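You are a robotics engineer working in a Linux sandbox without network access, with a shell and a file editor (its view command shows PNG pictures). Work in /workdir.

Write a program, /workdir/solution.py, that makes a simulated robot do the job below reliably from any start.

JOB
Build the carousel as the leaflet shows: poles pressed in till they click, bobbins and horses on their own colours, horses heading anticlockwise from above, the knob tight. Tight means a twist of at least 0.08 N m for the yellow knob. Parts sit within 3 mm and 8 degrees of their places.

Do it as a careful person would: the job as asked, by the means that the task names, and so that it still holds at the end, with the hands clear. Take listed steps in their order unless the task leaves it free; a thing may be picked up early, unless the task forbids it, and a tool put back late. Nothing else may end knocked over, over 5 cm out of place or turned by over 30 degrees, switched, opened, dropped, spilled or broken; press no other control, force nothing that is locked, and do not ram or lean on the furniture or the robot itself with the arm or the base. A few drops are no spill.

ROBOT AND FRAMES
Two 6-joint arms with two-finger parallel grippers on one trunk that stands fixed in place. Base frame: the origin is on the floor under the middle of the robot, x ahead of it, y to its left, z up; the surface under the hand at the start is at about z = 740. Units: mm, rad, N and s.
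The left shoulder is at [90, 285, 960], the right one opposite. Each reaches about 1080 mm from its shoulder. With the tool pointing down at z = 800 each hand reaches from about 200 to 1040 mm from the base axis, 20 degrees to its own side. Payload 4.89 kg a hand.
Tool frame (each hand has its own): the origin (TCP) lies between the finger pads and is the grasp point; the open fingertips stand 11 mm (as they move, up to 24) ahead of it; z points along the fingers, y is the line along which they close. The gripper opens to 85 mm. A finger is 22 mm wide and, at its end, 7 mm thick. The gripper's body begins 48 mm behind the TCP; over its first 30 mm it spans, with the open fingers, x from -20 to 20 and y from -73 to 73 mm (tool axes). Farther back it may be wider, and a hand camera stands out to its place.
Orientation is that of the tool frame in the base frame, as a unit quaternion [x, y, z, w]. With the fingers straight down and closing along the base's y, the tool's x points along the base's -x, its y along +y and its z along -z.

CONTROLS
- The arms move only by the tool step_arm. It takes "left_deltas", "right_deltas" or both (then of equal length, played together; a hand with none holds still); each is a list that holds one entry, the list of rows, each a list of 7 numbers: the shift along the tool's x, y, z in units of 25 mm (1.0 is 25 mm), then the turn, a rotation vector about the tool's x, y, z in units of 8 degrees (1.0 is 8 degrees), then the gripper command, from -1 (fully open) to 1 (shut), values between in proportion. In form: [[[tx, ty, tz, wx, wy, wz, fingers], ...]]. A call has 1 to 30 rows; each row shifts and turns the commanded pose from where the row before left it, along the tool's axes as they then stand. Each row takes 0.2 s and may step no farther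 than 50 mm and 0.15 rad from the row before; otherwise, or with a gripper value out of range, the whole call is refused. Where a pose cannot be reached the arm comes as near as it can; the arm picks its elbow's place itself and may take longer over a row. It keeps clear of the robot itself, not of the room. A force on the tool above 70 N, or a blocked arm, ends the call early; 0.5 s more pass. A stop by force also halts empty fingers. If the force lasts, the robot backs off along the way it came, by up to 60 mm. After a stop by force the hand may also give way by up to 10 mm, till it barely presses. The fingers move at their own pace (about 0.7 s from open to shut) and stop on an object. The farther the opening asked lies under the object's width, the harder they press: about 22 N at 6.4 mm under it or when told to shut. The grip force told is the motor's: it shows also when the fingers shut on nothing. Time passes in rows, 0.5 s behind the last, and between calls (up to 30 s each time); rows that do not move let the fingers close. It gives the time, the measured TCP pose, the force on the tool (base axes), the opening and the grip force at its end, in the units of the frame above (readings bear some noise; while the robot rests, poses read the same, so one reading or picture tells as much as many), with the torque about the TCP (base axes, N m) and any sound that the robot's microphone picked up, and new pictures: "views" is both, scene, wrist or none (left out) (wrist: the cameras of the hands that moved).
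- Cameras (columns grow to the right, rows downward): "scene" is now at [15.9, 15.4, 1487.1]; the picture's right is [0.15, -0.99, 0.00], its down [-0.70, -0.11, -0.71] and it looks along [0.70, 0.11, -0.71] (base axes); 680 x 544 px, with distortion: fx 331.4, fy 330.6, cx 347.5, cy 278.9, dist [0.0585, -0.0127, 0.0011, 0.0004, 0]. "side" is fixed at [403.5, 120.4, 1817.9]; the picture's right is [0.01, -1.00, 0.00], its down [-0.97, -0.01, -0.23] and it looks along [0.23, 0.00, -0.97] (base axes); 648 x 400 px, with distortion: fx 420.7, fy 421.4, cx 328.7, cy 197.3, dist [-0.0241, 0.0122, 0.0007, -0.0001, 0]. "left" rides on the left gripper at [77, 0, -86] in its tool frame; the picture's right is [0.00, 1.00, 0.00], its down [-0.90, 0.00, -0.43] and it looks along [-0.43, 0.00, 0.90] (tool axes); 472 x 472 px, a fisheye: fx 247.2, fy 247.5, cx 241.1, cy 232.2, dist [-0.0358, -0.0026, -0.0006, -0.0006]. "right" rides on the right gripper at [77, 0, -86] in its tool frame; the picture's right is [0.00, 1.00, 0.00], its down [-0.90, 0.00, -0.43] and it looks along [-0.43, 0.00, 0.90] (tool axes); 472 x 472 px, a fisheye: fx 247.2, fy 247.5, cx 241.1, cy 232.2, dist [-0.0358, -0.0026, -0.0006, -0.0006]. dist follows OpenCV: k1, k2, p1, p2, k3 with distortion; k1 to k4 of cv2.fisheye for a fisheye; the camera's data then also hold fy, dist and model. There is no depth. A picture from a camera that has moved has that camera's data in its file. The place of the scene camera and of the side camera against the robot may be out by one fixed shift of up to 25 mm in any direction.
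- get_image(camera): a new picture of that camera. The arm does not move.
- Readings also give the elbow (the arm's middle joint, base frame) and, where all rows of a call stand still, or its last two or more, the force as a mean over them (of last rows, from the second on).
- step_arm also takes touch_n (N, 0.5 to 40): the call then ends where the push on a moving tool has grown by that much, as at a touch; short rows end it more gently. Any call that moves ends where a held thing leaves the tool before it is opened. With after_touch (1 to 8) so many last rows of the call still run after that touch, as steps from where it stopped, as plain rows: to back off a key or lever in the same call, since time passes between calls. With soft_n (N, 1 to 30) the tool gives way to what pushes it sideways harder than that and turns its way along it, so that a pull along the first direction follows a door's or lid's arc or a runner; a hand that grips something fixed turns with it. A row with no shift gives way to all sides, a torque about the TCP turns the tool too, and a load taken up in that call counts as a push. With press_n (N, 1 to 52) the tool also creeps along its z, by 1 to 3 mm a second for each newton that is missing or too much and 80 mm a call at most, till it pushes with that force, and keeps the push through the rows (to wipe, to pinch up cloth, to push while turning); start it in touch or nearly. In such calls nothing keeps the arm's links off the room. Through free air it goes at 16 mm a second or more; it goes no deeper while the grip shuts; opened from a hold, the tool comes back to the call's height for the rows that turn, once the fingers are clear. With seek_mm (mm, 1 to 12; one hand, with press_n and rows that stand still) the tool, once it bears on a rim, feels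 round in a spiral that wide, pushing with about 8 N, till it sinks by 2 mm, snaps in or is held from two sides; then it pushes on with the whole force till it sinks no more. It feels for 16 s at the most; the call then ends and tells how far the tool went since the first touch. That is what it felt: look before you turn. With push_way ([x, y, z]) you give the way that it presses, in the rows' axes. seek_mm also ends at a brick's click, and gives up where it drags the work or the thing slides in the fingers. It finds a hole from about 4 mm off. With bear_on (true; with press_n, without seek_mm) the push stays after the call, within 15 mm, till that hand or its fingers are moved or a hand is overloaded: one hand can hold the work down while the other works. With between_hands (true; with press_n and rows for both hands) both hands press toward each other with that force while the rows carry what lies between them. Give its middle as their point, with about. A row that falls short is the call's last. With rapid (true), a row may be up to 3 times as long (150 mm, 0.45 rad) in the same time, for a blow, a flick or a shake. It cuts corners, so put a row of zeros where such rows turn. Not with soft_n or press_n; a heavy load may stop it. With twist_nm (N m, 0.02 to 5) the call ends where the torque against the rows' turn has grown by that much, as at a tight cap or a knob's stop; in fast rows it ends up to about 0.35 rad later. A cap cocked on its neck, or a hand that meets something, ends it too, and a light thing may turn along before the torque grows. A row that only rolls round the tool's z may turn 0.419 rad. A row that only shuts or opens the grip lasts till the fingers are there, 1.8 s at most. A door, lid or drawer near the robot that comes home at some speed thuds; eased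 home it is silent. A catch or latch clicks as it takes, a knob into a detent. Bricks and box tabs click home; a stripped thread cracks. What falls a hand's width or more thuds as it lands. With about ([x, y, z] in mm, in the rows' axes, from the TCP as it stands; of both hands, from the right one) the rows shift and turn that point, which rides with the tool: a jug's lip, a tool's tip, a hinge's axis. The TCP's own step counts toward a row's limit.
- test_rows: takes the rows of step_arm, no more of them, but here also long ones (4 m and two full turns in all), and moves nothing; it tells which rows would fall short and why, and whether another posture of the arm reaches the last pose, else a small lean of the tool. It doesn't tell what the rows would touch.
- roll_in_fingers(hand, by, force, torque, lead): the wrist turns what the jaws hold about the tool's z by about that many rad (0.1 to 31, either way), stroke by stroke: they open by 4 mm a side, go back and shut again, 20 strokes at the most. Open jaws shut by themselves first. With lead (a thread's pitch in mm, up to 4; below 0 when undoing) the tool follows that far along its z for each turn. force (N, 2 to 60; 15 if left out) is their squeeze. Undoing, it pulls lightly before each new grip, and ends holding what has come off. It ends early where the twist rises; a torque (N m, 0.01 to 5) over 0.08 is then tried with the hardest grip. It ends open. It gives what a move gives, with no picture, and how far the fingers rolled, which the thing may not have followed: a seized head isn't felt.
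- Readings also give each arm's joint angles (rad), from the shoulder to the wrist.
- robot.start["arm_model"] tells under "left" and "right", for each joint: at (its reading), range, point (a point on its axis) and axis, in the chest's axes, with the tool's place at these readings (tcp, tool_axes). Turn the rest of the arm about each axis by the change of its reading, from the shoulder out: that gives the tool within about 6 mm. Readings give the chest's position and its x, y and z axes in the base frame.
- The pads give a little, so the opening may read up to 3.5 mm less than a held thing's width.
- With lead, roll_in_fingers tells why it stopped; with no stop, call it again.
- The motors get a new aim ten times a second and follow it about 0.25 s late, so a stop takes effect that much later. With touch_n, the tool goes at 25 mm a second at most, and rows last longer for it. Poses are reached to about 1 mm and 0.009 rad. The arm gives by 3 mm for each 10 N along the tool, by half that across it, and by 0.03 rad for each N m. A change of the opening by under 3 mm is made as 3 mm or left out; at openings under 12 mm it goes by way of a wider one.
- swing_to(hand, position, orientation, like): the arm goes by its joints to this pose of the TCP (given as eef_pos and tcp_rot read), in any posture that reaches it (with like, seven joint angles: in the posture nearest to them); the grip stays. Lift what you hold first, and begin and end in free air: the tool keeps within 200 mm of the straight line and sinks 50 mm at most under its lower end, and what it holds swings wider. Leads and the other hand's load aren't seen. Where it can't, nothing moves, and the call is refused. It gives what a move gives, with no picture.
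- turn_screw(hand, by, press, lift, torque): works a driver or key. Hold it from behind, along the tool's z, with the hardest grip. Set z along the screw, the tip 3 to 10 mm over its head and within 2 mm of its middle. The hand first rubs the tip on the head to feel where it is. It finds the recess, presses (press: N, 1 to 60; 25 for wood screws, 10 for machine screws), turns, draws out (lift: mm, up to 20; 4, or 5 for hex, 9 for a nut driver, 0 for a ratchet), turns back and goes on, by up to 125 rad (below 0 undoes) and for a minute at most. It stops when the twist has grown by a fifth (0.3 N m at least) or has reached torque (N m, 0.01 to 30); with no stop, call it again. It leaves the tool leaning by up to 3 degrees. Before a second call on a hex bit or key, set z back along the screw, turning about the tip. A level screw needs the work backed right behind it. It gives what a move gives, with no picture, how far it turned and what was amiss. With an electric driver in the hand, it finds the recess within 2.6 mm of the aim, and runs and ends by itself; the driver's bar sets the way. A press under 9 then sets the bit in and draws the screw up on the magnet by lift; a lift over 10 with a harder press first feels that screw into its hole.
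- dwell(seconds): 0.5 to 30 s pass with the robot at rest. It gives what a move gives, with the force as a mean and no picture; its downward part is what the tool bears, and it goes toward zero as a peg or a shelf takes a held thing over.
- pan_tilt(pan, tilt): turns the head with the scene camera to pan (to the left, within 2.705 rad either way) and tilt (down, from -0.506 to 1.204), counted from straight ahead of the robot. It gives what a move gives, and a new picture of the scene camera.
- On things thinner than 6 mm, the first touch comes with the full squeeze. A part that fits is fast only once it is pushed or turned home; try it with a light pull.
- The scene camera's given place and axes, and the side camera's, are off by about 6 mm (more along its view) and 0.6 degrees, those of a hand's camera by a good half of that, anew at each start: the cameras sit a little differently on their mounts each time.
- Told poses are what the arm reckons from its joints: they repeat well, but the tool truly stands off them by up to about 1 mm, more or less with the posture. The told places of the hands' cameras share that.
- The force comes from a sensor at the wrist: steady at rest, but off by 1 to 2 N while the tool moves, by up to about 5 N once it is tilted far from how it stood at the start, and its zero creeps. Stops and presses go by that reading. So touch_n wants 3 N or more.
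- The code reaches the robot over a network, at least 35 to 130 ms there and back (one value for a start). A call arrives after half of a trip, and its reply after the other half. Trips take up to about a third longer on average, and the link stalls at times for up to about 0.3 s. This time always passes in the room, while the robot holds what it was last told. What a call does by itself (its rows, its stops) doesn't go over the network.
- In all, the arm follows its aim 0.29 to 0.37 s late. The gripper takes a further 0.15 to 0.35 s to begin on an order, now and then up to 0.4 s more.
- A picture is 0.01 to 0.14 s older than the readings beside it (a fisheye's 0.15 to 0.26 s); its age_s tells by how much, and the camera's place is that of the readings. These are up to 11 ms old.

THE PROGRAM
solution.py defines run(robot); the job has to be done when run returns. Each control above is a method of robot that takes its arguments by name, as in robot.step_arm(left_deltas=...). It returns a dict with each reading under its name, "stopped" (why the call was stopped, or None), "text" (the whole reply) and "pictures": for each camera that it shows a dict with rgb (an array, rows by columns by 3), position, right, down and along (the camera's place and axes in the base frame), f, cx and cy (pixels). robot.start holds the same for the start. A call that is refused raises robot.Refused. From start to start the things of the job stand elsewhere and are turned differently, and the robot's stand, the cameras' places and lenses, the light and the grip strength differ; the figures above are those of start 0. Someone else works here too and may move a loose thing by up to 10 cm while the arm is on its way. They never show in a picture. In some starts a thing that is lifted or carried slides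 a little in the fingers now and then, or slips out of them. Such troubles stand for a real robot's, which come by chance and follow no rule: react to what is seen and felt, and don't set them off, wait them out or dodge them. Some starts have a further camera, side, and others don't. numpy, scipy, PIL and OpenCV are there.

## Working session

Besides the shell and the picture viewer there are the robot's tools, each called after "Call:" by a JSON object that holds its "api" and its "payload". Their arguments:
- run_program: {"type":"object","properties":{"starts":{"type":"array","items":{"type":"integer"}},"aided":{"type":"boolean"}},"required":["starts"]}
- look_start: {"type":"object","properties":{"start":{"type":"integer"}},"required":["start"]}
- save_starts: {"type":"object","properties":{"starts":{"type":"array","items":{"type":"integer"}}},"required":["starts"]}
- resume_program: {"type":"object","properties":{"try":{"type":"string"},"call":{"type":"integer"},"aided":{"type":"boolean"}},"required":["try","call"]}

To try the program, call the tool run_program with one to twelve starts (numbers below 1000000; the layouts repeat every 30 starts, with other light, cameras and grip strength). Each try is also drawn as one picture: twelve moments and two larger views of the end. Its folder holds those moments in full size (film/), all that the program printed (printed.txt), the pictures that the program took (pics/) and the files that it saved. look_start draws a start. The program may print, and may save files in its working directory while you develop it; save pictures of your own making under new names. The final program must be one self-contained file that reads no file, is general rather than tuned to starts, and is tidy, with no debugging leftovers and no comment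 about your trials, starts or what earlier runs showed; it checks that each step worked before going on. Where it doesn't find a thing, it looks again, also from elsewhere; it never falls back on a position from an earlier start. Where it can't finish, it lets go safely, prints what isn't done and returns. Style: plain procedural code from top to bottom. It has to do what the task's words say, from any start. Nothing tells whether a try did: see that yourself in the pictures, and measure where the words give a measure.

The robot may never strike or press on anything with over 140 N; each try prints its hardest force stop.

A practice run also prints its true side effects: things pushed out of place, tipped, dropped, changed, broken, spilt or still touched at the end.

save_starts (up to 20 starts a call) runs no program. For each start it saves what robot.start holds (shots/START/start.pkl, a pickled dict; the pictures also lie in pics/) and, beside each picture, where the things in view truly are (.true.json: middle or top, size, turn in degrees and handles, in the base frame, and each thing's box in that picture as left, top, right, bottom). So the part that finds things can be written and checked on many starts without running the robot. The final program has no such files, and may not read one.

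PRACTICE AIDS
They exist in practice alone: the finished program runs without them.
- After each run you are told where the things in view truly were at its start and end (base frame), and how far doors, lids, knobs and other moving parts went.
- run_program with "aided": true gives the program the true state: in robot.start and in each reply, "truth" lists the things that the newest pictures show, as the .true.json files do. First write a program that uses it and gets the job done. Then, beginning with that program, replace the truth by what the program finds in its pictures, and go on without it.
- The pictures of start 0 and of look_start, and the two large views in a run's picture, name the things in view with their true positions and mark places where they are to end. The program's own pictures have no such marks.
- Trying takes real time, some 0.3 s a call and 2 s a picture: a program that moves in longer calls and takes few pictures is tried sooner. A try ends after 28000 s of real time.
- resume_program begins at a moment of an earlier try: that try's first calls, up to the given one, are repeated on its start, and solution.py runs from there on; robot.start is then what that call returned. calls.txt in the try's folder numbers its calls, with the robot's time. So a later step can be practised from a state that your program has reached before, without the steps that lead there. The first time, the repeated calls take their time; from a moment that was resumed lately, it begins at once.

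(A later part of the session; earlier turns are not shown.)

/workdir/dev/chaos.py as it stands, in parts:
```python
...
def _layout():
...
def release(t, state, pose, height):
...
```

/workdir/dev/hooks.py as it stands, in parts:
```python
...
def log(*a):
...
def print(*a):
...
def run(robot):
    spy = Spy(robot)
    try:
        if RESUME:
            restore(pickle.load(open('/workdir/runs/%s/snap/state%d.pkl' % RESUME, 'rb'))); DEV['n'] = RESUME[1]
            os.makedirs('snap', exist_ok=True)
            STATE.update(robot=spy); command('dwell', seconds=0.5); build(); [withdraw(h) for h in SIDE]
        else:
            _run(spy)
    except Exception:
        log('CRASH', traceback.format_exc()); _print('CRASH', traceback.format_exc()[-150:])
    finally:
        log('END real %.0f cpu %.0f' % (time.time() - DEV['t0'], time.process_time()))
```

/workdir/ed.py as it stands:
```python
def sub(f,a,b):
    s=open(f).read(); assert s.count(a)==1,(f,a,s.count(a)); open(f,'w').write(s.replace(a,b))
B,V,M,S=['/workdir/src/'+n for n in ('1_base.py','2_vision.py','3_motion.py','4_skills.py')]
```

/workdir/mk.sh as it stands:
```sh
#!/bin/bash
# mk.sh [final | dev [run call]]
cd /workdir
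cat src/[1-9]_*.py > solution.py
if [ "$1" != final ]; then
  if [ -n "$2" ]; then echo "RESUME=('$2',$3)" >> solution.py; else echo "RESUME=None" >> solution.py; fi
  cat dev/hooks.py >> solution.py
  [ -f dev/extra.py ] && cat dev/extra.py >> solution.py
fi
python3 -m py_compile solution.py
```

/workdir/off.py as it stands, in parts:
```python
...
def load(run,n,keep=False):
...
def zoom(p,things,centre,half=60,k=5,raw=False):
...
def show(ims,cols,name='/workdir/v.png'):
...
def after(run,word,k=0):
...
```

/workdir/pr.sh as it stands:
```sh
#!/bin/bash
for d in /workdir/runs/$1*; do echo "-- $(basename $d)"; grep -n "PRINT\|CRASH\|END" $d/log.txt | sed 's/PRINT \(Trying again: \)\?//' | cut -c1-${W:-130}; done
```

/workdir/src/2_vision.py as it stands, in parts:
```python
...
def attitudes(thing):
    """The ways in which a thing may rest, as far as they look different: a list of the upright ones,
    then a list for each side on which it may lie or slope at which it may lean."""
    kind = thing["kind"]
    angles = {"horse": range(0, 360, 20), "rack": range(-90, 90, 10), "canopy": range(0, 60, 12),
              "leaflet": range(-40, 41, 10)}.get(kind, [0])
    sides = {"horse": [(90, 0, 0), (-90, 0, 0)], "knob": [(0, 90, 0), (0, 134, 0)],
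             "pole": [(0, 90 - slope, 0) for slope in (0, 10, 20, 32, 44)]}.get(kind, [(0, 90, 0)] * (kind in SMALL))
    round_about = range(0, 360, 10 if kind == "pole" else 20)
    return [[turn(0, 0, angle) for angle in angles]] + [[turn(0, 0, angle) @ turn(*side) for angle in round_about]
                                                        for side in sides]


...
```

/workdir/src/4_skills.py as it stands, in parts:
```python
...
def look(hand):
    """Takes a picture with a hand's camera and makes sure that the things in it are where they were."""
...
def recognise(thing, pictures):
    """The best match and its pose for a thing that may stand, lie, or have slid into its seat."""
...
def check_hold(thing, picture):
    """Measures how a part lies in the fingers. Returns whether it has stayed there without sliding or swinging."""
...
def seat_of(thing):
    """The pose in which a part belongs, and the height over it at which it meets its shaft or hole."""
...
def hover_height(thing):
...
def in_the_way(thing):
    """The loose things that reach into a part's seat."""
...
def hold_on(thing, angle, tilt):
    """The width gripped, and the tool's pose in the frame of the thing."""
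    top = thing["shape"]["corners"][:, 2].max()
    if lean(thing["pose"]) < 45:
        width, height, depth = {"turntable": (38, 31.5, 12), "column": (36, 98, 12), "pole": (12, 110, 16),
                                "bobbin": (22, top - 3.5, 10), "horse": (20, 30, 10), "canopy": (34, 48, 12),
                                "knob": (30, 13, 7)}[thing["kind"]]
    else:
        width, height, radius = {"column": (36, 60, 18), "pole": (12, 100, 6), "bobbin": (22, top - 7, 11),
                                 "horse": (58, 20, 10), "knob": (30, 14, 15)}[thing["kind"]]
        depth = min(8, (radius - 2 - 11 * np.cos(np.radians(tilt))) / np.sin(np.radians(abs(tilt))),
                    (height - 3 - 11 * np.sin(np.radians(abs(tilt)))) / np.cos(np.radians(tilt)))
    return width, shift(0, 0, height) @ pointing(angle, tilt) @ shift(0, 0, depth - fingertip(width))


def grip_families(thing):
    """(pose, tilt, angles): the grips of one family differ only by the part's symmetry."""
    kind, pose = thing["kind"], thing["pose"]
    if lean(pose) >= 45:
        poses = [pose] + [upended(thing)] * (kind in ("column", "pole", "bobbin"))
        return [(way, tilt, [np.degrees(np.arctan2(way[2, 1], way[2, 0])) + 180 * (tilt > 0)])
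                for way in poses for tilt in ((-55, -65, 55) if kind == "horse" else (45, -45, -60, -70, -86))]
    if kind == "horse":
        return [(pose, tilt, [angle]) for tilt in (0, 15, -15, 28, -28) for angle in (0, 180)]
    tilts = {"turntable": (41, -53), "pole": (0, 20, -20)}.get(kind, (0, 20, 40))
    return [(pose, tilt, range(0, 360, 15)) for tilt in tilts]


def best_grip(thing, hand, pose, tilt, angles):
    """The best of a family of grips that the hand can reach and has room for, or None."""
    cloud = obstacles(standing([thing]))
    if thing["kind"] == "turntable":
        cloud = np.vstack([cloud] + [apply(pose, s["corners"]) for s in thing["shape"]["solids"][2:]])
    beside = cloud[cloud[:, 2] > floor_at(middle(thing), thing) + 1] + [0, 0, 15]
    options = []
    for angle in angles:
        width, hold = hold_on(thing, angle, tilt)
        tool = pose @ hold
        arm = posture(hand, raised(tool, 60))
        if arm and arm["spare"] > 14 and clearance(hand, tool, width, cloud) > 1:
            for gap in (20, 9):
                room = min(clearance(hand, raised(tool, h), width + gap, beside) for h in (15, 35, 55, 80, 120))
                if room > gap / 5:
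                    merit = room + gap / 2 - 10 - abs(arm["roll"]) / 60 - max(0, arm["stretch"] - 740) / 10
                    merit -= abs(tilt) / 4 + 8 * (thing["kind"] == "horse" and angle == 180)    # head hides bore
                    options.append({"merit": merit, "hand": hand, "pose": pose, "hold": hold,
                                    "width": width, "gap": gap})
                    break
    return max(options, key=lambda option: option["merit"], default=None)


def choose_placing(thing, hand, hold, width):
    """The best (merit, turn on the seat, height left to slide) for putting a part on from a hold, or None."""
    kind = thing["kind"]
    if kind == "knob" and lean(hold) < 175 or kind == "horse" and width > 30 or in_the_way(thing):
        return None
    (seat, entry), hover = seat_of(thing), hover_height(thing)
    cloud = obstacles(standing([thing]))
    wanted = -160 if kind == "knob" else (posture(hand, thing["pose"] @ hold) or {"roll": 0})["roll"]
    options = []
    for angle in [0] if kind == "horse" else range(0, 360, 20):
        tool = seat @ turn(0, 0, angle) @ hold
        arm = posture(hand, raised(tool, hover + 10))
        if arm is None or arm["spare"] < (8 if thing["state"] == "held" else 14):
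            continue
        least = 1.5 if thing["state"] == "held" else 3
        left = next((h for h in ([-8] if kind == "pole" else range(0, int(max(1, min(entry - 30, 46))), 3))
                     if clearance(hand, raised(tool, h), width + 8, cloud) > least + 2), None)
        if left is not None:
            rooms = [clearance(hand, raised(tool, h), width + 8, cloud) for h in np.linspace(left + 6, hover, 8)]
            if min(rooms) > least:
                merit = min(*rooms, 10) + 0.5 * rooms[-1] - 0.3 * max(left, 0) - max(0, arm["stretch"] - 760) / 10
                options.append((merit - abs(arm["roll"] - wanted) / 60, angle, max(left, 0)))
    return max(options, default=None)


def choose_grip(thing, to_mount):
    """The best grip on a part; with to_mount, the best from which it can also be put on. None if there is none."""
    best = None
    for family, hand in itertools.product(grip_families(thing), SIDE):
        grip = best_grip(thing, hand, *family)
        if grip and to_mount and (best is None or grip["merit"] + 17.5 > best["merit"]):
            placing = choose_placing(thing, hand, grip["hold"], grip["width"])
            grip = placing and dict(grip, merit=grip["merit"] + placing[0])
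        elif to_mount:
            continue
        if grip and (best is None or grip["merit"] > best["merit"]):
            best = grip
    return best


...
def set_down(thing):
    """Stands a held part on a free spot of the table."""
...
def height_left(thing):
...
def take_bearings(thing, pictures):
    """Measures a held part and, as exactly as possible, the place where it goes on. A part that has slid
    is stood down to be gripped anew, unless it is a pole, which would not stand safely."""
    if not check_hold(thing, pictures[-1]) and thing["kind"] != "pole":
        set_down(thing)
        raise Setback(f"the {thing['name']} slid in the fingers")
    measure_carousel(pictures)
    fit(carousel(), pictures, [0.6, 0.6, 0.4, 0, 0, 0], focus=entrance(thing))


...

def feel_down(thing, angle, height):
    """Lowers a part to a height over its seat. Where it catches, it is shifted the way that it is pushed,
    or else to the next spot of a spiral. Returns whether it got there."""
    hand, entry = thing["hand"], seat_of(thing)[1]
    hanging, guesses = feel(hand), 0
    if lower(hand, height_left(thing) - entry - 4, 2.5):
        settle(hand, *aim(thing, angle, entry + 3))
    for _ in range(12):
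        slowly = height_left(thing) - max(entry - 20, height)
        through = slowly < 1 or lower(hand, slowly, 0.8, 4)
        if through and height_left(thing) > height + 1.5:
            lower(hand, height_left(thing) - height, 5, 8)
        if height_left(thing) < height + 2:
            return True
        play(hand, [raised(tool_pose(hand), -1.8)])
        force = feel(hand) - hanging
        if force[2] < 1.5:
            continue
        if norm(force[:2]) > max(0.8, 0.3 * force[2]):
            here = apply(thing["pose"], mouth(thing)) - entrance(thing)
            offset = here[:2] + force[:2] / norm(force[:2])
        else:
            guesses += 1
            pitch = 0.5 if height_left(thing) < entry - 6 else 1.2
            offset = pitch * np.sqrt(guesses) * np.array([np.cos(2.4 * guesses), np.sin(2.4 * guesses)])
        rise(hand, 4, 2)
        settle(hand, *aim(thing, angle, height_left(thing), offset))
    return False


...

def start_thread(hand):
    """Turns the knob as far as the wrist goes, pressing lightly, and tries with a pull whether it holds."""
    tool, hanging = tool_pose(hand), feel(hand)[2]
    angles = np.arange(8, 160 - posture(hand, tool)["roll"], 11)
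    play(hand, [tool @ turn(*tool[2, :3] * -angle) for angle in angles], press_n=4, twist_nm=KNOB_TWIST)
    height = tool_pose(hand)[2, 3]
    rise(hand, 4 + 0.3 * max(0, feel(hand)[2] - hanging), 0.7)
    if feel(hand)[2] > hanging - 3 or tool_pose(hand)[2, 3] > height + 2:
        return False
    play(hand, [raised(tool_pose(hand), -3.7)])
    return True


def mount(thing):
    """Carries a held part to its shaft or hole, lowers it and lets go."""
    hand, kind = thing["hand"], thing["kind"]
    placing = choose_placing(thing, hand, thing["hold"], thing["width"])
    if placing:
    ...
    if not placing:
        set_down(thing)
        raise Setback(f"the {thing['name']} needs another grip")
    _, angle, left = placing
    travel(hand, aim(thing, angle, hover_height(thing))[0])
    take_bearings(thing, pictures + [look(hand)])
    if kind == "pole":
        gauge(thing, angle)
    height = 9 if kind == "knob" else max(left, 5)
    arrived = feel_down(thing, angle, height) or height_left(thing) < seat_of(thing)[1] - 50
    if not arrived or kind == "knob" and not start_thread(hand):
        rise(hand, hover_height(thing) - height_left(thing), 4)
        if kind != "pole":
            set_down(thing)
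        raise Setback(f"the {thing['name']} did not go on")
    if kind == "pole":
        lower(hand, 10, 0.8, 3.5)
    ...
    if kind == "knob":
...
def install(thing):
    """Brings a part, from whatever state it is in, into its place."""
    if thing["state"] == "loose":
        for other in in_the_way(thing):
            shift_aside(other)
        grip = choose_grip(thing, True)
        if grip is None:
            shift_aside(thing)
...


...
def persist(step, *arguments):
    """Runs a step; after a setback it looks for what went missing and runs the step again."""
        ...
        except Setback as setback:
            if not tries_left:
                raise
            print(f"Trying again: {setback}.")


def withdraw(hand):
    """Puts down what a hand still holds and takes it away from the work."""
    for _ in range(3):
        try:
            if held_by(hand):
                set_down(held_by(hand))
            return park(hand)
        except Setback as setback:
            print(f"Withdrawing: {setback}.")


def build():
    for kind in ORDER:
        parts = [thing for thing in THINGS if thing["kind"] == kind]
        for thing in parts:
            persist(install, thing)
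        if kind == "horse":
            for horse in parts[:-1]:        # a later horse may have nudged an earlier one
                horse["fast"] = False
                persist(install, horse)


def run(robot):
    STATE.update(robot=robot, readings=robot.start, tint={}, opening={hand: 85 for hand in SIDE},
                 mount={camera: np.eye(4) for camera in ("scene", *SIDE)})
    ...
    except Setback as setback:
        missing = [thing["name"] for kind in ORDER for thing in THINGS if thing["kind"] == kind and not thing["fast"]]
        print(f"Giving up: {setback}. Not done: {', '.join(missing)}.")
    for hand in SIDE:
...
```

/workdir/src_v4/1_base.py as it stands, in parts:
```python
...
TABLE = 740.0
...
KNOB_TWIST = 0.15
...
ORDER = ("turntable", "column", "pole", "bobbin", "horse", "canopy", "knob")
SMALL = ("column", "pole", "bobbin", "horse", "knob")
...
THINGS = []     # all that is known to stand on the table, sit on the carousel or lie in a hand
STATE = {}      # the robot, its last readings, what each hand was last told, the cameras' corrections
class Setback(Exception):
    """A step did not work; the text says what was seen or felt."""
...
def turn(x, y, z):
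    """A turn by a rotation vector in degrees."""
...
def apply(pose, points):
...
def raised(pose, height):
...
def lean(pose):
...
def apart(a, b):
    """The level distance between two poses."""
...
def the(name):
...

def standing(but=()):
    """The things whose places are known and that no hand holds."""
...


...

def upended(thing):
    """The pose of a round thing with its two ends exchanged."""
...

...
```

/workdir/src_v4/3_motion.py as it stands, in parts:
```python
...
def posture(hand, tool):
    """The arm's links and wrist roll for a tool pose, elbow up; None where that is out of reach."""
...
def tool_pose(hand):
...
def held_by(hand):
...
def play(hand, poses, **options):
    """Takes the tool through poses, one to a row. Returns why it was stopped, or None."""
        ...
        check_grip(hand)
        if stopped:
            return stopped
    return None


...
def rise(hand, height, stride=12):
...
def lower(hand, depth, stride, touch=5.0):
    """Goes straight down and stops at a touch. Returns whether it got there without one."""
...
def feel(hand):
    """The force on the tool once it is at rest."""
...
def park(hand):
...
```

```bash
cd /workdir && cp -r src src_v5 && cat > e1.py <<'EOF'
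from ed import *
sub(S,'''def start_thread(hand):
    """Turns the knob as far as the wrist goes, pressing lightly, and tries with a pull whether it holds."""
    tool, hanging = tool_pose(hand), feel(hand)[2]
    angles = np.arange(8, 160 - posture(hand, tool)["roll"], 11)
    play(hand, [tool @ turn(*tool[2, :3] * -angle) for angle in angles], press_n=4, twist_nm=KNOB_TWIST)
    height = tool_pose(hand)[2, 3]
    rise(hand, 4 + 0.3 * max(0, feel(hand)[2] - hanging), 0.7)
    if feel(hand)[2] > hanging - 3 or tool_pose(hand)[2, 3] > height + 2:
        return False
    play(hand, [raised(tool_pose(hand), -3.7)])
    return True
''','''def start_thread(hand):
    """Turns the knob as far as the wrist goes, pressing lightly."""
    tool = tool_pose(hand)
    angles = np.arange(8, 160 - posture(hand, tool)["roll"], 11)
    play(hand, [tool @ turn(*tool[2, :3] * -angle) for angle in angles], press_n=4, twist_nm=KNOB_TWIST)


def comes_off(hand, hanging):
    """Lifts a part in small steps, and eases off as soon as it pulls the carousel along."""
    for _ in range(8):
        rise(hand, 2, 1)
        pull = hanging[2] - feel(hand)[2]
        if pull > 3.5:
            rise(hand, -0.5 * pull, 1)
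            return False
    return True
''')
sub(S,'''    height = 9 if kind == "knob" else max(left, 5)
    arrived = feel_down(thing, angle, height) or height_left(thing) < seat_of(thing)[1] - 50
    if not arrived or kind == "knob" and not start_thread(hand):
        rise(hand, hover_height(thing) - height_left(thing), 4)
''','''    hanging, height = feel(hand), 9 if kind == "knob" else max(left, 5)
    arrived = feel_down(thing, angle, height, hanging) or height_left(thing) < seat_of(thing)[1] - 50
    if arrived and kind == "knob":
        start_thread(hand)
    if (not arrived or kind == "knob") and comes_off(hand, hanging):
        rise(hand, max(hover_height(thing) - height_left(thing), 1), 4)
''')
sub(S,'def feel_down(thing, angle, height):','def feel_down(thing, angle, height, hanging):')
sub(S,'''    hand, entry = thing["hand"], seat_of(thing)[1]
    hanging, guesses = feel(hand), 0
''','''    hand, entry, guesses = thing["hand"], seat_of(thing)[1], 0
''')
sub(S,'''A part that has slid
    is stood down to be gripped anew, unless it is a pole, which would not stand safely."""
    if not check_hold(thing, pictures[-1]) and thing["kind"] != "pole":''','''A small part that
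    has slid is stood down to be gripped anew, unless it is a pole, which would not stand safely."""
    if not check_hold(thing, pictures[-1]) and thing["kind"] in SMALL and thing["kind"] != "pole":''')
sub(S,'''"bobbin": (22, top - 3.5, 10), "horse": (20, 30, 10), "canopy": (34, 48, 12),
                                "knob": (30, 13, 7)}''','''"bobbin": (22, top - 3.5, 10), "horse": (20, 30, 10),
                                "canopy": (34, 45 + tilt / 8, 12), "knob": (30, 13, 7)}''')
sub(S,'''    options = []
    for angle in [0] if kind == "horse" else range(0, 360, 20):''','''    ahead = (seat - thing["pose"])[:2, 3] / (apart(seat, thing["pose"]) + 1)
    options = []
    for angle in [0] if kind == "horse" else range(0, 360, 20):''')
sub(S,'''                options.append((merit - abs(arm["roll"] - wanted) / 60, angle, max(left, 0)))''',
'''                merit += 3 * (kind not in SMALL) * tool[:2, 0] @ ahead      # the camera sees past a large part
                options.append((merit - abs(arm["roll"] - wanted) / 60, angle, max(left, 0)))''')
sub(S,'grip["merit"] + 17.5 > best','grip["merit"] + 17.5 + 3 * (thing["kind"] not in SMALL) > best')
sub(S,'''            if not tries_left:
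''','''            if not tries_left or STATE["knocks"] > 1:
''')
sub(M,'''    if stopped:
        raise Setback(f"the {hand} arm was stopped: {stopped}")''','''    if stopped:
        STATE["knocks"] += 1
        look(hand)
        raise Setback(f"the {hand} arm was stopped: {stopped}")''')
sub(S,'''def withdraw(hand):
    """Puts down what a hand still holds and takes it away from the work."""
    for _ in range(3):
        try:
            if held_by(hand):
                set_down(held_by(hand))
            return park(hand)
''','''def let_go(thing):
    """Lowers a held part on to whatever is beneath it and opens the fingers."""
    lower(thing["hand"], thing["pose"][2, 3] - TABLE + 10, 2, 4)
    release(thing, "loose", thing["pose"], 45)


def withdraw(hand):
    """Puts down what a hand still holds and takes it away from the work."""
    for put_down in (set_down, let_go, let_go):
        try:
            if held_by(hand):
                put_down(held_by(hand))
            return park(hand)
''')
sub(S,'readings=robot.start, tint={},','readings=robot.start, knocks=0, tint={},')
sub(S,'''        missing = [thing["name"] for kind in ORDER for thing in THINGS if thing["kind"] == kind and not thing["fast"]]
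        print(f"Giving up: {setback}. Not done: {', '.join(missing)}.")''','''        undone = [thing["name"] for kind in ORDER for thing in THINGS if thing["kind"] == kind and not thing["fast"]]
        print(f"Giving up: {setback}. Not done: {', '.join(undone)}.")''')
EOF
python3 e1.py && sed -i "s/STATE.update(robot=spy); command/STATE.update(robot=spy, knocks=0); command/" dev/hooks.py && cat t10.py && cat dev/chaos.py
```

```text
from off import *
import collections
def loadstate(run,n):
    d=pickle.load(open(rundir(run)+'/snap/state%d.pkl'%n,'rb'))
    for t,b,l in zip(THINGS,BASE,d['things']):
        t.clear(); t['shape']=b['shape']; t.update(l)
        if 'sockets' in t:
            k=tuple(t['sockets'])
            if k not in _tt: _tt[k]=turntable_shape(k)
            t['shape']=_tt[k]
    STATE.update(d['state'])
from off import _tt
def installs(run):
    seen=set()
    for l in open(rundir(run)+'/log.txt'):
        m=re.match(r'===== (.*) call (\d+)',l)
        if m and m[1] not in seen: seen.add(m[1]); yield m[1],int(m[2])
if __name__=='__main__':
  for run in sorted(os.listdir('runs')):
    if run[:3] not in sys.argv[1:]: continue
    out=[]
    for name,n in installs(run):
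        if 'horse' not in name: continue
        loadstate(run,n); t=the(name); best={0:(-99,),180:(-99,)}
        for fam,h in itertools.product(grip_families(t),SIDE):
            g=best_grip(t,h,*fam); pl=g and choose_placing(t,h,g['hold'],g['width'])
            if pl: best[fam[2][0]]=max(best[fam[2][0]],(round(g['merit']+pl[0]),fam[1],pl[2]))
        out.append('%s/%s'%(best[0],best[180]))
    print(run,' '.join(out).replace(', ',','))
import json
def _layout():
    if 'layout' not in DEV:
        T = STATE['robot'].start['truth']; T = T['things'] if isinstance(T, dict) else T
        c = [v for t in T if t['name'] in ('carousel foot', 'carousel turntable') for v in t['centre'][:2]]
        F = json.load(open('/workdir/dev/feet.json'))
        DEV['layout'] = int(min(F, key=lambda k: norm(np.subtract(F[k], c))))
    return DEV['layout']
_travel = travel
def travel(hand, goal):
    t = held_by(hand); plan = CHAOS.get(_layout(), {})
    key = t and (t['name'] + (str(t['socket']) if t['kind'] == 'pole' else ''))
    if key in plan and apart(tool_pose(hand), goal) > 30:
        way = route(hand, goal); f = plan.pop(key)
        move(hand, way[:max(1, int(f * len(way)))])
        if plan.pop('topple ' + key, 0):
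            rise(hand, 22); a = tool_pose(hand)
            ways = [a @ shift(0, 0, 15) @ turn(*v) @ shift(0, 0, -15) for v in ([(42, 0, 0), (-42, 0, 0)] if t['kind'] == 'horse' else [(0, 55, 0), (0, -55, 0)])]
            move(hand, between(hand, a, max(ways, key=lambda w: clearance(hand, w, t['width'] + 14, obstacles(standing()))), 10))
        log('PRINT CHAOS drop', key, 'at', t['pose'][:3, 3])
        for o in (min(85, t['width'] + 14), STATE['opening'][hand]):
            command('step_arm', **{hand + '_deltas': [[[.2 * (t['kind'] == 'pole'), .1 * (t['kind'] == 'pole'), 0, 0, 0, 0, float(1 - o / 42.5)]] * 6]})
        feel(hand)
    _travel(hand, goal)
_press = press
def press(hand, depth):
    plan = CHAOS.get(_layout(), {})
    if held_by(hand) and plan.pop('noclick%d' % held_by(hand)['socket'], 0):
        log('PRINT CHAOS no press'); return False
    return _press(hand, depth)
_tighten = tighten
def tighten(k):
    if CHAOS.get(_layout(), {}).pop('notight', 0):
        log('PRINT CHAOS no tighten'); return release(k, 'mounted', seat_of(k)[0], 45)
    return _tighten(k)
_release = release
def release(t, state, pose, height):
    a = CHAOS.get(_layout(), {}).pop('skew ' + t['name'], 0) if state == 'mounted' else 0
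    if a:
        log('PRINT CHAOS skew', a); h = t['hand']; tool = tool_pose(h)
        play(h, [t['pose'] @ turn(0, 0, a * s) @ inv(t['pose']) @ tool for s in (.25, .5, .75, 1, 1)])
    return _release(t, state, pose, height)
```

```bash
cd /workdir && cat >> dev/chaos.py <<'EOF'
_start_thread = start_thread
def start_thread(hand):
    if CHAOS.get(_layout(), {}).pop('nothread', 0):
        return log('PRINT CHAOS no thread')
    return _start_thread(hand)
EOF
cat dev/chaos.py > dev/extra.py; cat >> dev/extra.py <<'EOF'
CHAOS = {7: {'pole4': 0.9, 'nothread': 1}, 8: {'canopy': 0.55, 'column': 0.85}, 20: {'turntable': 0.5, 'knob': 0.5}, 16: {'knob': 0.9, 'green horse': 0.95}}
EOF
./mk.sh dev
```

```text
(no output)
```

Call:
{"api": "run_program", "payload": {"starts": [7,38,50,46], "aided": true}}

```text
start 7: the program ran to its end; ended at 1913 s after 848 calls; force stops 0; side effects: none; picture: runs/024_start7/film.png
truly, at the start (base frame, mm): carousel foot middle [645.0, -87.0, 853.0], turned -89.0 degrees; carousel turntable middle [724.0, 149.0, 758.0], turned 86.0 degrees; centre column middle [578.0, 186.0, 792.0], turned 124.0 degrees; red bobbin middle [534.0, -301.0, 750.0], turned -141.0 degrees; red horse middle [525.0, 78.0, 769.0], turned -16.0 degrees; yellow bobbin middle [578.0, -504.0, 761.0], turned -135.0 degrees; yellow horse middle [867.0, -109.0, 769.0], turned 166.0 degrees; green bobbin middle [548.0, -418.0, 753.0], turned -89.0 degrees; green horse middle [592.0, 287.0, 769.0], turned 164.0 degrees; purple bobbin middle [549.0, -224.0, 758.0], turned 36.0 degrees; purple horse middle [496.0, 203.0, 769.0], turned -7.0 degrees; orange bobbin middle [546.0, -554.0, 755.0], turned 85.0 degrees; orange horse middle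 [511.0, -144.0, 769.0], turned 129.0 degrees; striped canopy middle [686.0, -312.0, 766.0], turned -176.0 degrees; white pole middle [637.0, -521.0, 805.0], turned -81.0 degrees; white pole middle [675.0, -515.0, 805.0], turned -81.0 degrees
truly, at the end (base frame, mm): carousel foot middle [645.0, -87.0, 853.0], turned -89.0 degrees; carousel turntable middle [645.0, -87.0, 777.0], turned -145.0 degrees; centre column middle [645.0, -87.0, 848.0], turned 107.0 degrees; red bobbin middle [606.0, -29.0, 795.0], turned -159.0 degrees; red horse middle [603.0, -32.0, 821.0], turned -145.0 degrees; yellow bobbin middle [578.0, -108.0, 806.0], turned -59.0 degrees; yellow horse middle [578.0, -109.0, 843.0], turned -73.0 degrees; green bobbin middle [643.0, -157.0, 798.0], turned -37.0 degrees; green horse middle [646.0, -158.0, 827.0], turned -2.0 degrees; purple bobbin middle [711.0, -110.0, 803.0], turned 33.0 degrees; purple horse middle [711.0, -108.0, 837.0], turned 71.0 degrees; orange bobbin middle [687.0, -32.0, 801.0], turned 115.0 degrees; orange horse middle [685.0, -30.0, 832.0], turned 143.0 degrees; striped canopy middle [645.0, -87.0, 926.0], turned 125.0 degrees; white pole middle [605.0, -30.0, 832.0], turned -14.0 degrees; white pole middle [578.0, -107.0, 832.0], turned -44.0 degrees
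The carousel is built.

start 38: the program ran to its end; ended at 1019 s after 479 calls; force stops 0; side effects: none; picture: runs/024_start38/film.png
truly, at the start (base frame, mm): carousel foot middle [784.0, -90.0, 853.0], turned 84.0 degrees; carousel turntable middle [789.0, 121.0, 758.0], turned -90.0 degrees; centre column middle [678.0, 289.0, 792.0], turned -98.0 degrees; red bobbin middle [598.0, -312.0, 750.0], turned 27.0 degrees; red horse middle [877.0, 302.0, 769.0], turned 81.0 degrees; yellow bobbin middle [584.0, -355.0, 761.0], turned -92.0 degrees; yellow horse middle [558.0, -30.0, 769.0], turned -117.0 degrees; green bobbin middle [644.0, -95.0, 753.0], turned 24.0 degrees; green horse middle [585.0, 283.0, 769.0], turned -80.0 degrees; purple bobbin middle [555.0, -540.0, 758.0], turned 128.0 degrees; purple horse middle [626.0, 386.0, 769.0], turned 129.0 degrees; orange bobbin middle [558.0, -121.0, 755.0], turned 15.0 degrees; orange horse middle [560.0, 183.0, 769.0], turned 65.0 degrees; striped canopy middle [804.0, -308.0, 766.0], turned -83.0 degrees; white pole middle [661.0, -467.0, 805.0], turned -100.0 degrees; white pole middle [699.0, -474.0, 805.0], turned -100.0 degrees
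truly, at the end (base frame, mm): carousel foot middle [785.0, -90.0, 853.0], turned 84.0 degrees; carousel turntable middle [785.0, -90.0, 777.0], turned -71.0 degrees; centre column middle [608.0, -26.0, 777.0], turned -78.0 degrees; red bobbin middle [598.0, -312.0, 750.0], turned 27.0 degrees; red horse middle [877.0, 302.0, 769.0], turned 81.0 degrees; yellow bobbin middle [584.0, -355.0, 761.0], turned -92.0 degrees; yellow horse middle [555.0, -30.0, 769.0], turned -114.0 degrees; green bobbin middle [644.0, -95.0, 753.0], turned 24.0 degrees; green horse middle [585.0, 283.0, 769.0], turned -80.0 degrees; purple bobbin middle [555.0, -540.0, 758.0], turned 128.0 degrees; purple horse middle [626.0, 386.0, 769.0], turned 129.0 degrees; orange bobbin middle [558.0, -121.0, 755.0], turned 15.0 degrees; orange horse middle [560.0, 183.0, 769.0], turned 65.0 degrees; striped canopy middle [804.0, -308.0, 766.0], turned -83.0 degrees; white pole middle [661.0, -467.0, 805.0], turned -100.0 degrees; white pole middle [699.0, -474.0, 805.0], turned -100.0 degrees
Giving up: the column is nowhere to be seen. Not done: column, pole, pole, pole, pole, pole, red bobbin, green bobbin, orange bobbin, purple bobbin, yellow bobbin, red horse, green horse, orange horse, purple horse, yellow horse, canopy, knob.

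start 50: the program ran to its end; ended at 1758 s after 768 calls; force stops 0; side effects: none; picture: runs/024_start50/film.png
truly, at the start (base frame, mm): carousel foot middle [618.0, 6.0, 853.0], turned -87.0 degrees; carousel turntable middle [665.0, 250.0, 758.0], turned -70.0 degrees; centre column middle [733.0, 464.0, 792.0], turned -57.0 degrees; red bobbin middle [512.0, -173.0, 750.0], turned -10.0 degrees; red horse middle [478.0, 249.0, 769.0], turned -8.0 degrees; yellow bobbin middle [464.0, -118.0, 761.0], turned -34.0 degrees; yellow horse middle [466.0, 111.0, 769.0], turned -174.0 degrees; green bobbin middle [776.0, -63.0, 753.0], turned 25.0 degrees; green horse middle [469.0, 360.0, 769.0], turned -136.0 degrees; purple bobbin middle [820.0, -345.0, 758.0], turned -86.0 degrees; purple horse middle [448.0, 34.0, 769.0], turned 58.0 degrees; orange bobbin middle [521.0, -275.0, 755.0], turned -126.0 degrees; orange horse middle [484.0, 182.0, 769.0], turned -47.0 degrees; striped canopy middle [672.0, -204.0, 766.0], turned -177.0 degrees; white pole middle [486.0, -373.0, 805.0], turned -84.0 degrees; white pole middle [524.0, -369.0, 805.0], turned -84.0 degrees
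truly, at the end (base frame, mm): carousel foot middle [618.0, 6.0, 853.0], turned -87.0 degrees; carousel turntable middle [617.0, 5.0, 777.0], turned 50.0 degrees; centre column middle [617.0, 5.0, 848.0], turned -98.0 degrees; red bobbin middle [671.0, -39.0, 795.0], turned -22.0 degrees; red horse middle [673.0, -38.0, 821.0], turned 51.0 degrees; yellow bobbin middle [676.0, 42.0, 806.0], turned 4.0 degrees; yellow horse middle [675.0, 45.0, 843.0], turned 122.0 degrees; green bobbin middle [600.0, 73.0, 798.0], turned 57.0 degrees; green horse middle [598.0, 73.0, 827.0], turned -167.0 degrees; purple bobbin middle [547.0, 10.0, 803.0], turned -49.0 degrees; purple horse middle [548.0, 8.0, 837.0], turned -93.0 degrees; orange bobbin middle [591.0, -60.0, 801.0], turned -112.0 degrees; orange horse middle [593.0, -60.0, 832.0], turned -20.0 degrees; striped canopy middle [617.0, 6.0, 926.0], turned 120.0 degrees; white pole middle [671.0, -40.0, 832.0], turned -80.0 degrees; white pole middle [677.0, 43.0, 832.0], turned -48.0 degrees
The carousel is built.

start 46: the program ran to its end; ended at 2509 s after 1112 calls; force stops 0; side effects: none; picture: runs/024_start46/film.png
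truly, at the start (base frame, mm): carousel foot middle [696.0, -100.0, 853.0], turned -86.0 degrees; carousel turntable middle [671.0, 139.0, 758.0], turned -84.0 degrees; centre column middle [688.0, 400.0, 792.0], turned 107.0 degrees; red bobbin middle [444.0, -341.0, 750.0], turned -80.0 degrees; red horse middle [469.0, 385.0, 769.0], turned 91.0 degrees; yellow bobbin middle [517.0, -359.0, 761.0], turned -76.0 degrees; yellow horse middle [512.0, -271.0, 769.0], turned -32.0 degrees; green bobbin middle [403.0, -271.0, 753.0], turned -123.0 degrees; green horse middle [486.0, 161.0, 769.0], turned 103.0 degrees; purple bobbin middle [431.0, -470.0, 758.0], turned -78.0 degrees; purple horse middle [454.0, -194.0, 769.0], turned 142.0 degrees; orange bobbin middle [448.0, -566.0, 755.0], turned 21.0 degrees; orange horse middle [454.0, -66.0, 769.0], turned -155.0 degrees; striped canopy middle [796.0, -315.0, 766.0], turned 174.0 degrees; white pole middle [497.0, -438.0, 805.0], turned -91.0 degrees; white pole middle [535.0, -439.0, 805.0], turned -91.0 degrees
truly, at the end (base frame, mm): carousel foot middle [697.0, -100.0, 853.0], turned -86.0 degrees; carousel turntable middle [696.0, -100.0, 777.0], turned -69.0 degrees; centre column middle [696.0, -100.0, 848.0], turned 58.0 degrees; red bobbin middle [630.0, -125.0, 795.0], turned 3.0 degrees; red horse middle [632.0, -126.0, 821.0], turned -68.0 degrees; yellow bobbin middle [700.0, -169.0, 806.0], turned -28.0 degrees; yellow horse middle [512.0, -271.0, 769.0], turned -32.0 degrees; green bobbin middle [763.0, -118.0, 798.0], turned -105.0 degrees; green horse middle [777.0, 3.0, 770.0], turned 81.0 degrees; purple bobbin middle [735.0, -42.0, 803.0], turned -24.0 degrees; purple horse middle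 [454.0, -194.0, 769.0], turned 142.0 degrees; orange bobbin middle [652.0, -46.0, 801.0], turned 56.0 degrees; orange horse middle [454.0, -66.0, 769.0], turned -155.0 degrees; striped canopy middle [796.0, -315.0, 766.0], turned 174.0 degrees; white pole middle [631.0, -125.0, 832.0], turned -39.0 degrees; white pole middle [699.0, -170.0, 832.0], turned -47.0 degrees
Giving up: the green horse is nowhere to be seen. Not done: green horse, orange horse, purple horse, yellow horse, canopy, knob.
```

```bash
cd /workdir; ./pr.sh 024; cat > t11.py <<'EOF'
from off import *
ims=[]
for run,name in (('024_start38','column'),('024_start46','green horse')):
    ns=after(run,'slipped',-1)[:6]
    for n in ns:
        p=load(run,n)
        tr=[x for x in p['truth'] if name in x['name']]
        if tr: c=tr[0]['centre']; T=tr[0]
        ims.append(zoom(p,[],c,70,2,raw=True))
    print(ns,{k:v for k,v in T.items() if k!='boxes'})
show(ims,6)
EOF
python3 t11.py
```

```text
-- 024_start38
106:CHAOS drop column at [795.6 -34.2 947.1]
109:the column slipped out of the fingers.
268:the column is nowhere to be seen.
315:the column is not quite where it was.
325:the column does not stand as it did.
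484:the column is nowhere to be seen.
591:the column is not quite where it was.
601:the column does not stand as it did.
760:Giving up: the column is nowhere to be seen. Not done: column, pole, pole, pole, pole, pole, red bobbin, green bobbin, orange 
762:END real 815 cpu 111
-- 024_start46
520:CHAOS drop green horse at [765.2 -26.9 919.3]
523:the green horse slipped out of the fingers.
728:the green horse is nowhere to be seen.
932:the green horse is nowhere to be seen.
1136:the green horse is nowhere to be seen.
1340:the green horse is nowhere to be seen.
1399:the green horse does not stand as it did.
1602:the green horse is nowhere to be seen.
1805:Giving up: the green horse is nowhere to be seen. Not done: green horse, orange horse, purple horse, yellow horse, canopy, kn
1807:END real 2254 cpu 292
-- 024_start50
73:CHAOS drop turntable at [683.6 153.8 804.5]
76:the turntable slipped out of the fingers.
763:CHAOS drop knob at [511.4 200.4 753.6]
766:the knob slipped out of the fingers.
854:The carousel is built.
856:END real 1822 cpu 138
-- 024_start7
294:CHAOS drop pole4 at [773.4 -59.8 747.9]
297:the pole slipped out of the fingers.
490:the orange bobbin slipped out of the fingers.
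1008:CHAOS no thread
1025:the knob did not go on.
1063:The carousel is built.
1065:END real 2004 cpu 160
[103, 106, 109, 113, 116, 119] {'name': 'centre column', 'centre': [608.0, -26.0, 777.0], 'size': [36.0, 34.0, 104.0], 'yaw': -78.0, 'tilt': 114, 'foot_top_z': [735.0, 819.0]}
[506, 509, 512, 518, 521, 524] {'name': 'green horse', 'centre': [777.0, 3.0, 770.0], 'size': [73.0, 20.0, 59.0], 'yaw': 81.0, 'tilt': 72, 'foot_top_z': [726.0, 813.0]}
```

View /workdir/v.png

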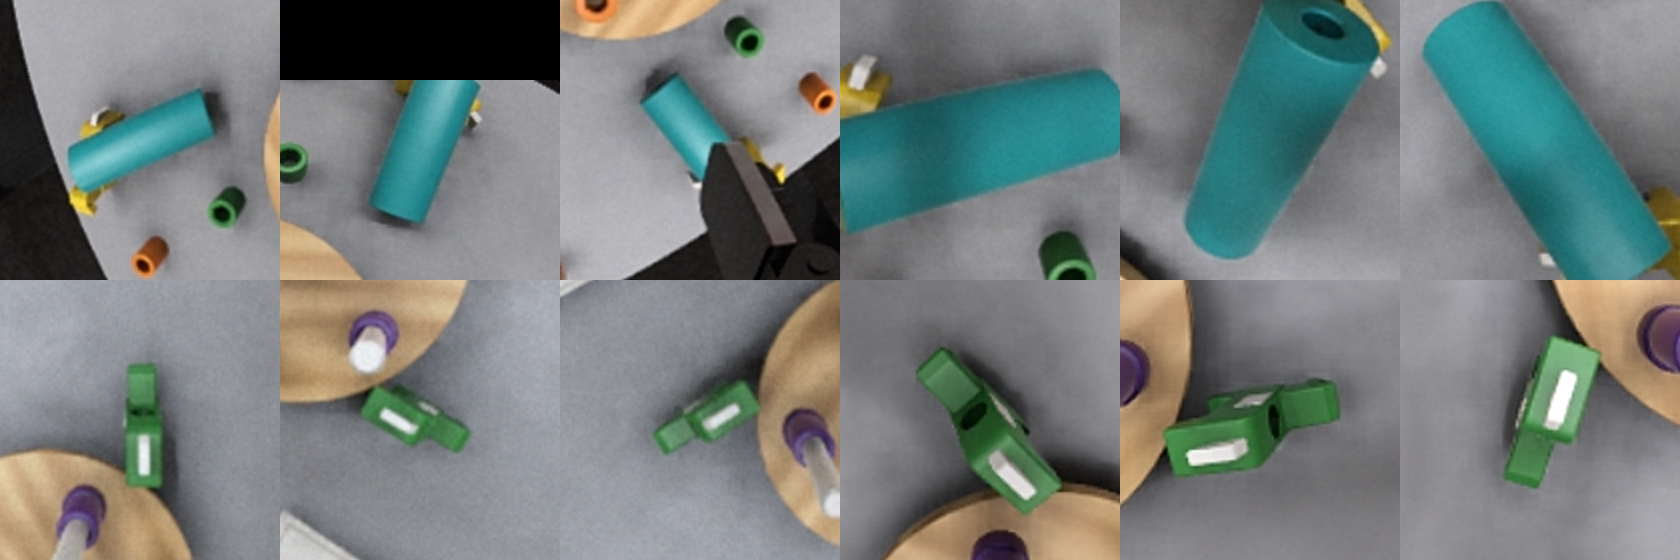

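```bash
cd /workdir && cat > e2.py <<'EOF'
from ed import *
sub(V,'''    sides = {"horse": [(90, 0, 0), (-90, 0, 0)], "knob": [(0, 90, 0), (0, 134, 0)],
             "pole": [(0, 90 - slope, 0) for slope in (0, 10, 20, 32, 44)]}.get(kind, [(0, 90, 0)] * (kind in SMALL))
''','''    slopes = [(0, 90 - slope, 0) for slope in (0, 10, 20, 32, 44)]
    sides = {"horse": [(90, 0, 0), (-90, 0, 0), (0, 72, 0)], "knob": [(0, 90, 0), (0, 134, 0)],
             "pole": slopes, "column": slopes, "bobbin": slopes[:1]}.get(kind, [])
''')
sub(B,'''def upended(thing):''','''def on_its_side(thing):
    return abs(thing["pose"][2, 1]) > 0.7 if thing["kind"] == "horse" else lean(thing["pose"]) > 45


def upended(thing):''')
sub(S,'''    if lean(thing["pose"]) < 45:
        width, height, depth''','''    if not on_its_side(thing):
        width, height, depth''')
sub(S,'''    if lean(pose) >= 45:
''','''    if on_its_side(thing):
''')
sub(S,'''        return [(pose, tilt, [angle]) for tilt in (0, 15, -15, 28, -28) for angle in (0, 180)]
''','''        tilts = (0, 15, -15, 28, -28) + (50, -50) * bool(lean(pose) > 45)
        return [(pose, tilt, [angle]) for tilt in tilts for angle in (0, 180)]
''')
EOF
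python3 e2.py; cat t6.py; cat > t11.py <<'EOF'
from off import *
for run,name in (('024_start38','column'),('024_start46','green horse')):
    ns=after(run,'slipped',-1)[:6]
    for k in (0,3):
        ps=[load(run,n) for n in ns[k:k+3]]; t=the(name)
        s,pose=recognise(t,ps); print(run,s,apply(pose,t['shape']['middle']),lean(pose))
    t.update(pose=pose,state='loose')
    for m in (True,False):
        g=choose_grip(t,m); print(m,g and (g['hand'],180-lean(g['hold']),180-lean(g['pose']@g['hold']),g['merit']))
EOF
python3 t11.py
```

```text
from off import *
for run in sys.argv[1:]:
    L=open(rundir(run)+'/log.txt').read()
    for k in range(L.count('slipped out')):
        ns=after(run,'slipped out',k)[:6]
        for g in (ns[:3],ns[3:6]):
            ps=[load(run,n) for n in g]
            u=[t for t in missing()]
            if not u or ps[0]['camera']=='scene': continue
            t=u[0]; t0=time.time()
            s,p=recognise(t,ps)
            print(run,t['name'],g[0],'%.2f l%.0f %s'%(s,lean(p),p[:3,3].round()),'%.1fs'%(time.time()-t0))
024_start38 0.9032261498793556 [605.95 -25.4  774.39] 70.0
024_start38 0.8777550491540808 [607.52 -25.21 774.39] 70.0
True ('right', np.float64(44.99999999999997), np.float64(25.0), np.float64(14.807557345850899))
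False ('right', np.float64(44.99999999999997), np.float64(25.0), np.float64(-1.814362438030578))
024_start46 0.8046902343377934 [777.98   2.29 769.25] 72.0
024_start46 0.7928235615648941 [776.83   2.85 769.25] 72.0
True None
False ('left', np.float64(15.0), np.float64(56.99999999999997), np.float64(5.658363589202146))
```

```bash
cd /workdir && cp runs/024_start38/snap/103.pkl runs/024_start38/snap/state103.pkl && cp runs/024_start46/snap/506.pkl runs/024_start46/snap/state506.pkl && cat > dev/stop.py <<'EOF'
_install = install
def install(t):
    if the(STOP)['fast']: raise RuntimeError('stopped for practice')
    _install(t)
EOF
(cat dev/stop.py; echo "STOP='column'") > dev/extra.py; ./mk.sh dev 024_start38 103; sed -n 100,105p runs/024_start38/calls.txt | cut -c1-100
```

```text
100 251.3 s step_arm
101 257.6 s step_arm
102 258.7 s dwell
103 258.7 s get_image
104 263.1 s step_arm
105 264.1 s dwell
```

Call:
{"api": "resume_program", "payload": {"try": "024_start38", "call": 103, "aided": true}}

```text
start 38: the program ran to its end; ended at 366 s after 51 calls; force stops 0; side effects: none; picture: runs/025_start38/film.png
truly, at the start (base frame, mm): carousel foot middle [784.0, -90.0, 853.0], turned 84.0 degrees; carousel turntable middle [789.0, 121.0, 758.0], turned -90.0 degrees; centre column middle [678.0, 289.0, 792.0], turned -98.0 degrees; red bobbin middle [598.0, -312.0, 750.0], turned 27.0 degrees; red horse middle [877.0, 302.0, 769.0], turned 81.0 degrees; yellow bobbin middle [584.0, -355.0, 761.0], turned -92.0 degrees; yellow horse middle [558.0, -30.0, 769.0], turned -117.0 degrees; green bobbin middle [644.0, -95.0, 753.0], turned 24.0 degrees; green horse middle [585.0, 283.0, 769.0], turned -80.0 degrees; purple bobbin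 middle [555.0, -540.0, 758.0], turned 128.0 degrees; purple horse middle [626.0, 386.0, 769.0], turned 129.0 degrees; orange bobbin middle [558.0, -121.0, 755.0], turned 15.0 degrees; orange horse middle [560.0, 183.0, 769.0], turned 65.0 degrees; striped canopy middle [804.0, -308.0, 766.0], turned -83.0 degrees; white pole middle [661.0, -467.0, 805.0], turned -100.0 degrees; white pole middle [699.0, -474.0, 805.0], turned -100.0 degrees
truly, at the end (base frame, mm): carousel foot middle [784.0, -89.0, 853.0], turned 84.0 degrees; carousel turntable middle [784.0, -89.0, 777.0], turned -72.0 degrees; centre column middle [783.0, -89.0, 848.0], turned -155.0 degrees; red bobbin middle [598.0, -312.0, 750.0], turned 27.0 degrees; red horse middle [877.0, 302.0, 769.0], turned 81.0 degrees; yellow bobbin middle [584.0, -355.0, 761.0], turned -92.0 degrees; yellow horse middle [554.0, -29.0, 769.0], turned -113.0 degrees; green bobbin middle [644.0, -95.0, 753.0], turned 24.0 degrees; green horse middle [585.0, 283.0, 769.0], turned -80.0 degrees; purple bobbin middle [555.0, -540.0, 758.0], turned 128.0 degrees; purple horse middle [626.0, 386.0, 769.0], turned 129.0 degrees; orange bobbin middle [558.0, -121.0, 755.0], turned 15.0 degrees; orange horse middle [560.0, 183.0, 769.0], turned 65.0 degrees; striped canopy middle [804.0, -308.0, 766.0], turned -83.0 degrees; white pole middle [661.0, -467.0, 805.0], turned -100.0 degrees; white pole middle [699.0, -474.0, 805.0], turned -100.0 degrees
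CRASH ]: raise RuntimeError('stopped for practice')
                          ^^^^^^^^^^^^^^^^^^^^^^^^^^^^^^^^^^^^^^^^^^
RuntimeError: stopped for practice
```

```bash
cd /workdir && (cat dev/stop.py; echo "STOP='green horse'") > dev/extra.py; ./mk.sh dev 024_start46 506; sed -n 505,507p runs/024_start46/calls.txt | cut -c1-100
```

```text
505 1096.2 s dwell
506 1096.3 s get_image
507 1100.5 s step_arm
```

Call:
{"api": "resume_program", "payload": {"try": "024_start46", "call": 506, "aided": true}}

```text
start 46: the program ran to its end; ended at 1237 s after 73 calls; force stops 0; side effects: none; picture: runs/026_start46/film.png
truly, at the start (base frame, mm): carousel foot middle [696.0, -100.0, 853.0], turned -86.0 degrees; carousel turntable middle [671.0, 139.0, 758.0], turned -84.0 degrees; centre column middle [688.0, 400.0, 792.0], turned 107.0 degrees; red bobbin middle [444.0, -341.0, 750.0], turned -80.0 degrees; red horse middle [469.0, 385.0, 769.0], turned 91.0 degrees; yellow bobbin middle [517.0, -359.0, 761.0], turned -76.0 degrees; yellow horse middle [512.0, -271.0, 769.0], turned -32.0 degrees; green bobbin middle [403.0, -271.0, 753.0], turned -123.0 degrees; green horse middle [486.0, 161.0, 769.0], turned 103.0 degrees; purple bobbin middle [431.0, -470.0, 758.0], turned -78.0 degrees; purple horse middle [454.0, -194.0, 769.0], turned 142.0 degrees; orange bobbin middle [448.0, -566.0, 755.0], turned 21.0 degrees; orange horse middle [454.0, -66.0, 769.0], turned -155.0 degrees; striped canopy middle [796.0, -315.0, 766.0], turned 174.0 degrees; white pole middle [497.0, -438.0, 805.0], turned -91.0 degrees; white pole middle [535.0, -439.0, 805.0], turned -91.0 degrees
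truly, at the end (base frame, mm): carousel foot middle [697.0, -100.0, 853.0], turned -86.0 degrees; carousel turntable middle [696.0, -100.0, 777.0], turned -68.0 degrees; centre column middle [696.0, -100.0, 848.0], turned 59.0 degrees; red bobbin middle [631.0, -126.0, 795.0], turned 4.0 degrees; red horse middle [633.0, -127.0, 821.0], turned -67.0 degrees; yellow bobbin middle [701.0, -169.0, 806.0], turned -27.0 degrees; yellow horse middle [512.0, -271.0, 769.0], turned -32.0 degrees; green bobbin middle [764.0, -116.0, 798.0], turned -104.0 degrees; green horse middle [764.0, -114.0, 827.0], turned 75.0 degrees; purple bobbin middle [734.0, -41.0, 803.0], turned -23.0 degrees; purple horse middle [454.0, -194.0, 769.0], turned 142.0 degrees; orange bobbin middle [651.0, -46.0, 801.0], turned 57.0 degrees; orange horse middle [454.0, -66.0, 769.0], turned -155.0 degrees; striped canopy middle [796.0, -315.0, 766.0], turned 174.0 degrees; white pole middle [631.0, -125.0, 832.0], turned -38.0 degrees; white pole middle [701.0, -169.0, 832.0], turned -46.0 degrees
CRASH ]: raise RuntimeError('stopped for practice')
                          ^^^^^^^^^^^^^^^^^^^^^^^^^^^^^^^^^^^^^^^^^^
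RuntimeError: stopped for practice
```

```bash
cd /workdir && rm dev/extra.py && cat > e3.py <<'EOF'
from ed import *
sub(S,'''    if thing["state"] == "loose":
        for other in in_the_way(thing):''','''    if thing["state"] == "loose":
        for horse in parts(["horse"] * (thing["kind"] == "canopy")):      # another part may have nudged one
            horse["fast"] = False
            install(horse)
        for other in in_the_way(thing):''')
sub(S,'''def build():
    for kind in ORDER:
        parts = [thing for thing in THINGS if thing["kind"] == kind]
        for thing in parts:
            persist(install, thing)
        if kind == "horse":
            for horse in parts[:-1]:        # a later horse may have nudged an earlier one
                horse["fast"] = False
                persist(install, horse)


''','')
sub(S,'''        build()
''','''        for thing in parts(ORDER):
            persist(install, thing)
''')
sub(S,'''[thing["name"] for kind in ORDER for thing in THINGS if thing["kind"] == kind and not thing["fast"]]''','''[thing["name"] for thing in parts(ORDER) if not thing["fast"]]''')
sub(B,'''def standing(but=()):''','''def parts(kinds):
    return [thing for kind in kinds for thing in THINGS if thing["kind"] == kind]


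def standing(but=()):''')
sub('/workdir/dev/hooks.py',"build();","[persist(install, t) for t in parts(ORDER)];")
EOF
python3 e3.py && ./mk.sh dev
```

```text
(no output)
```

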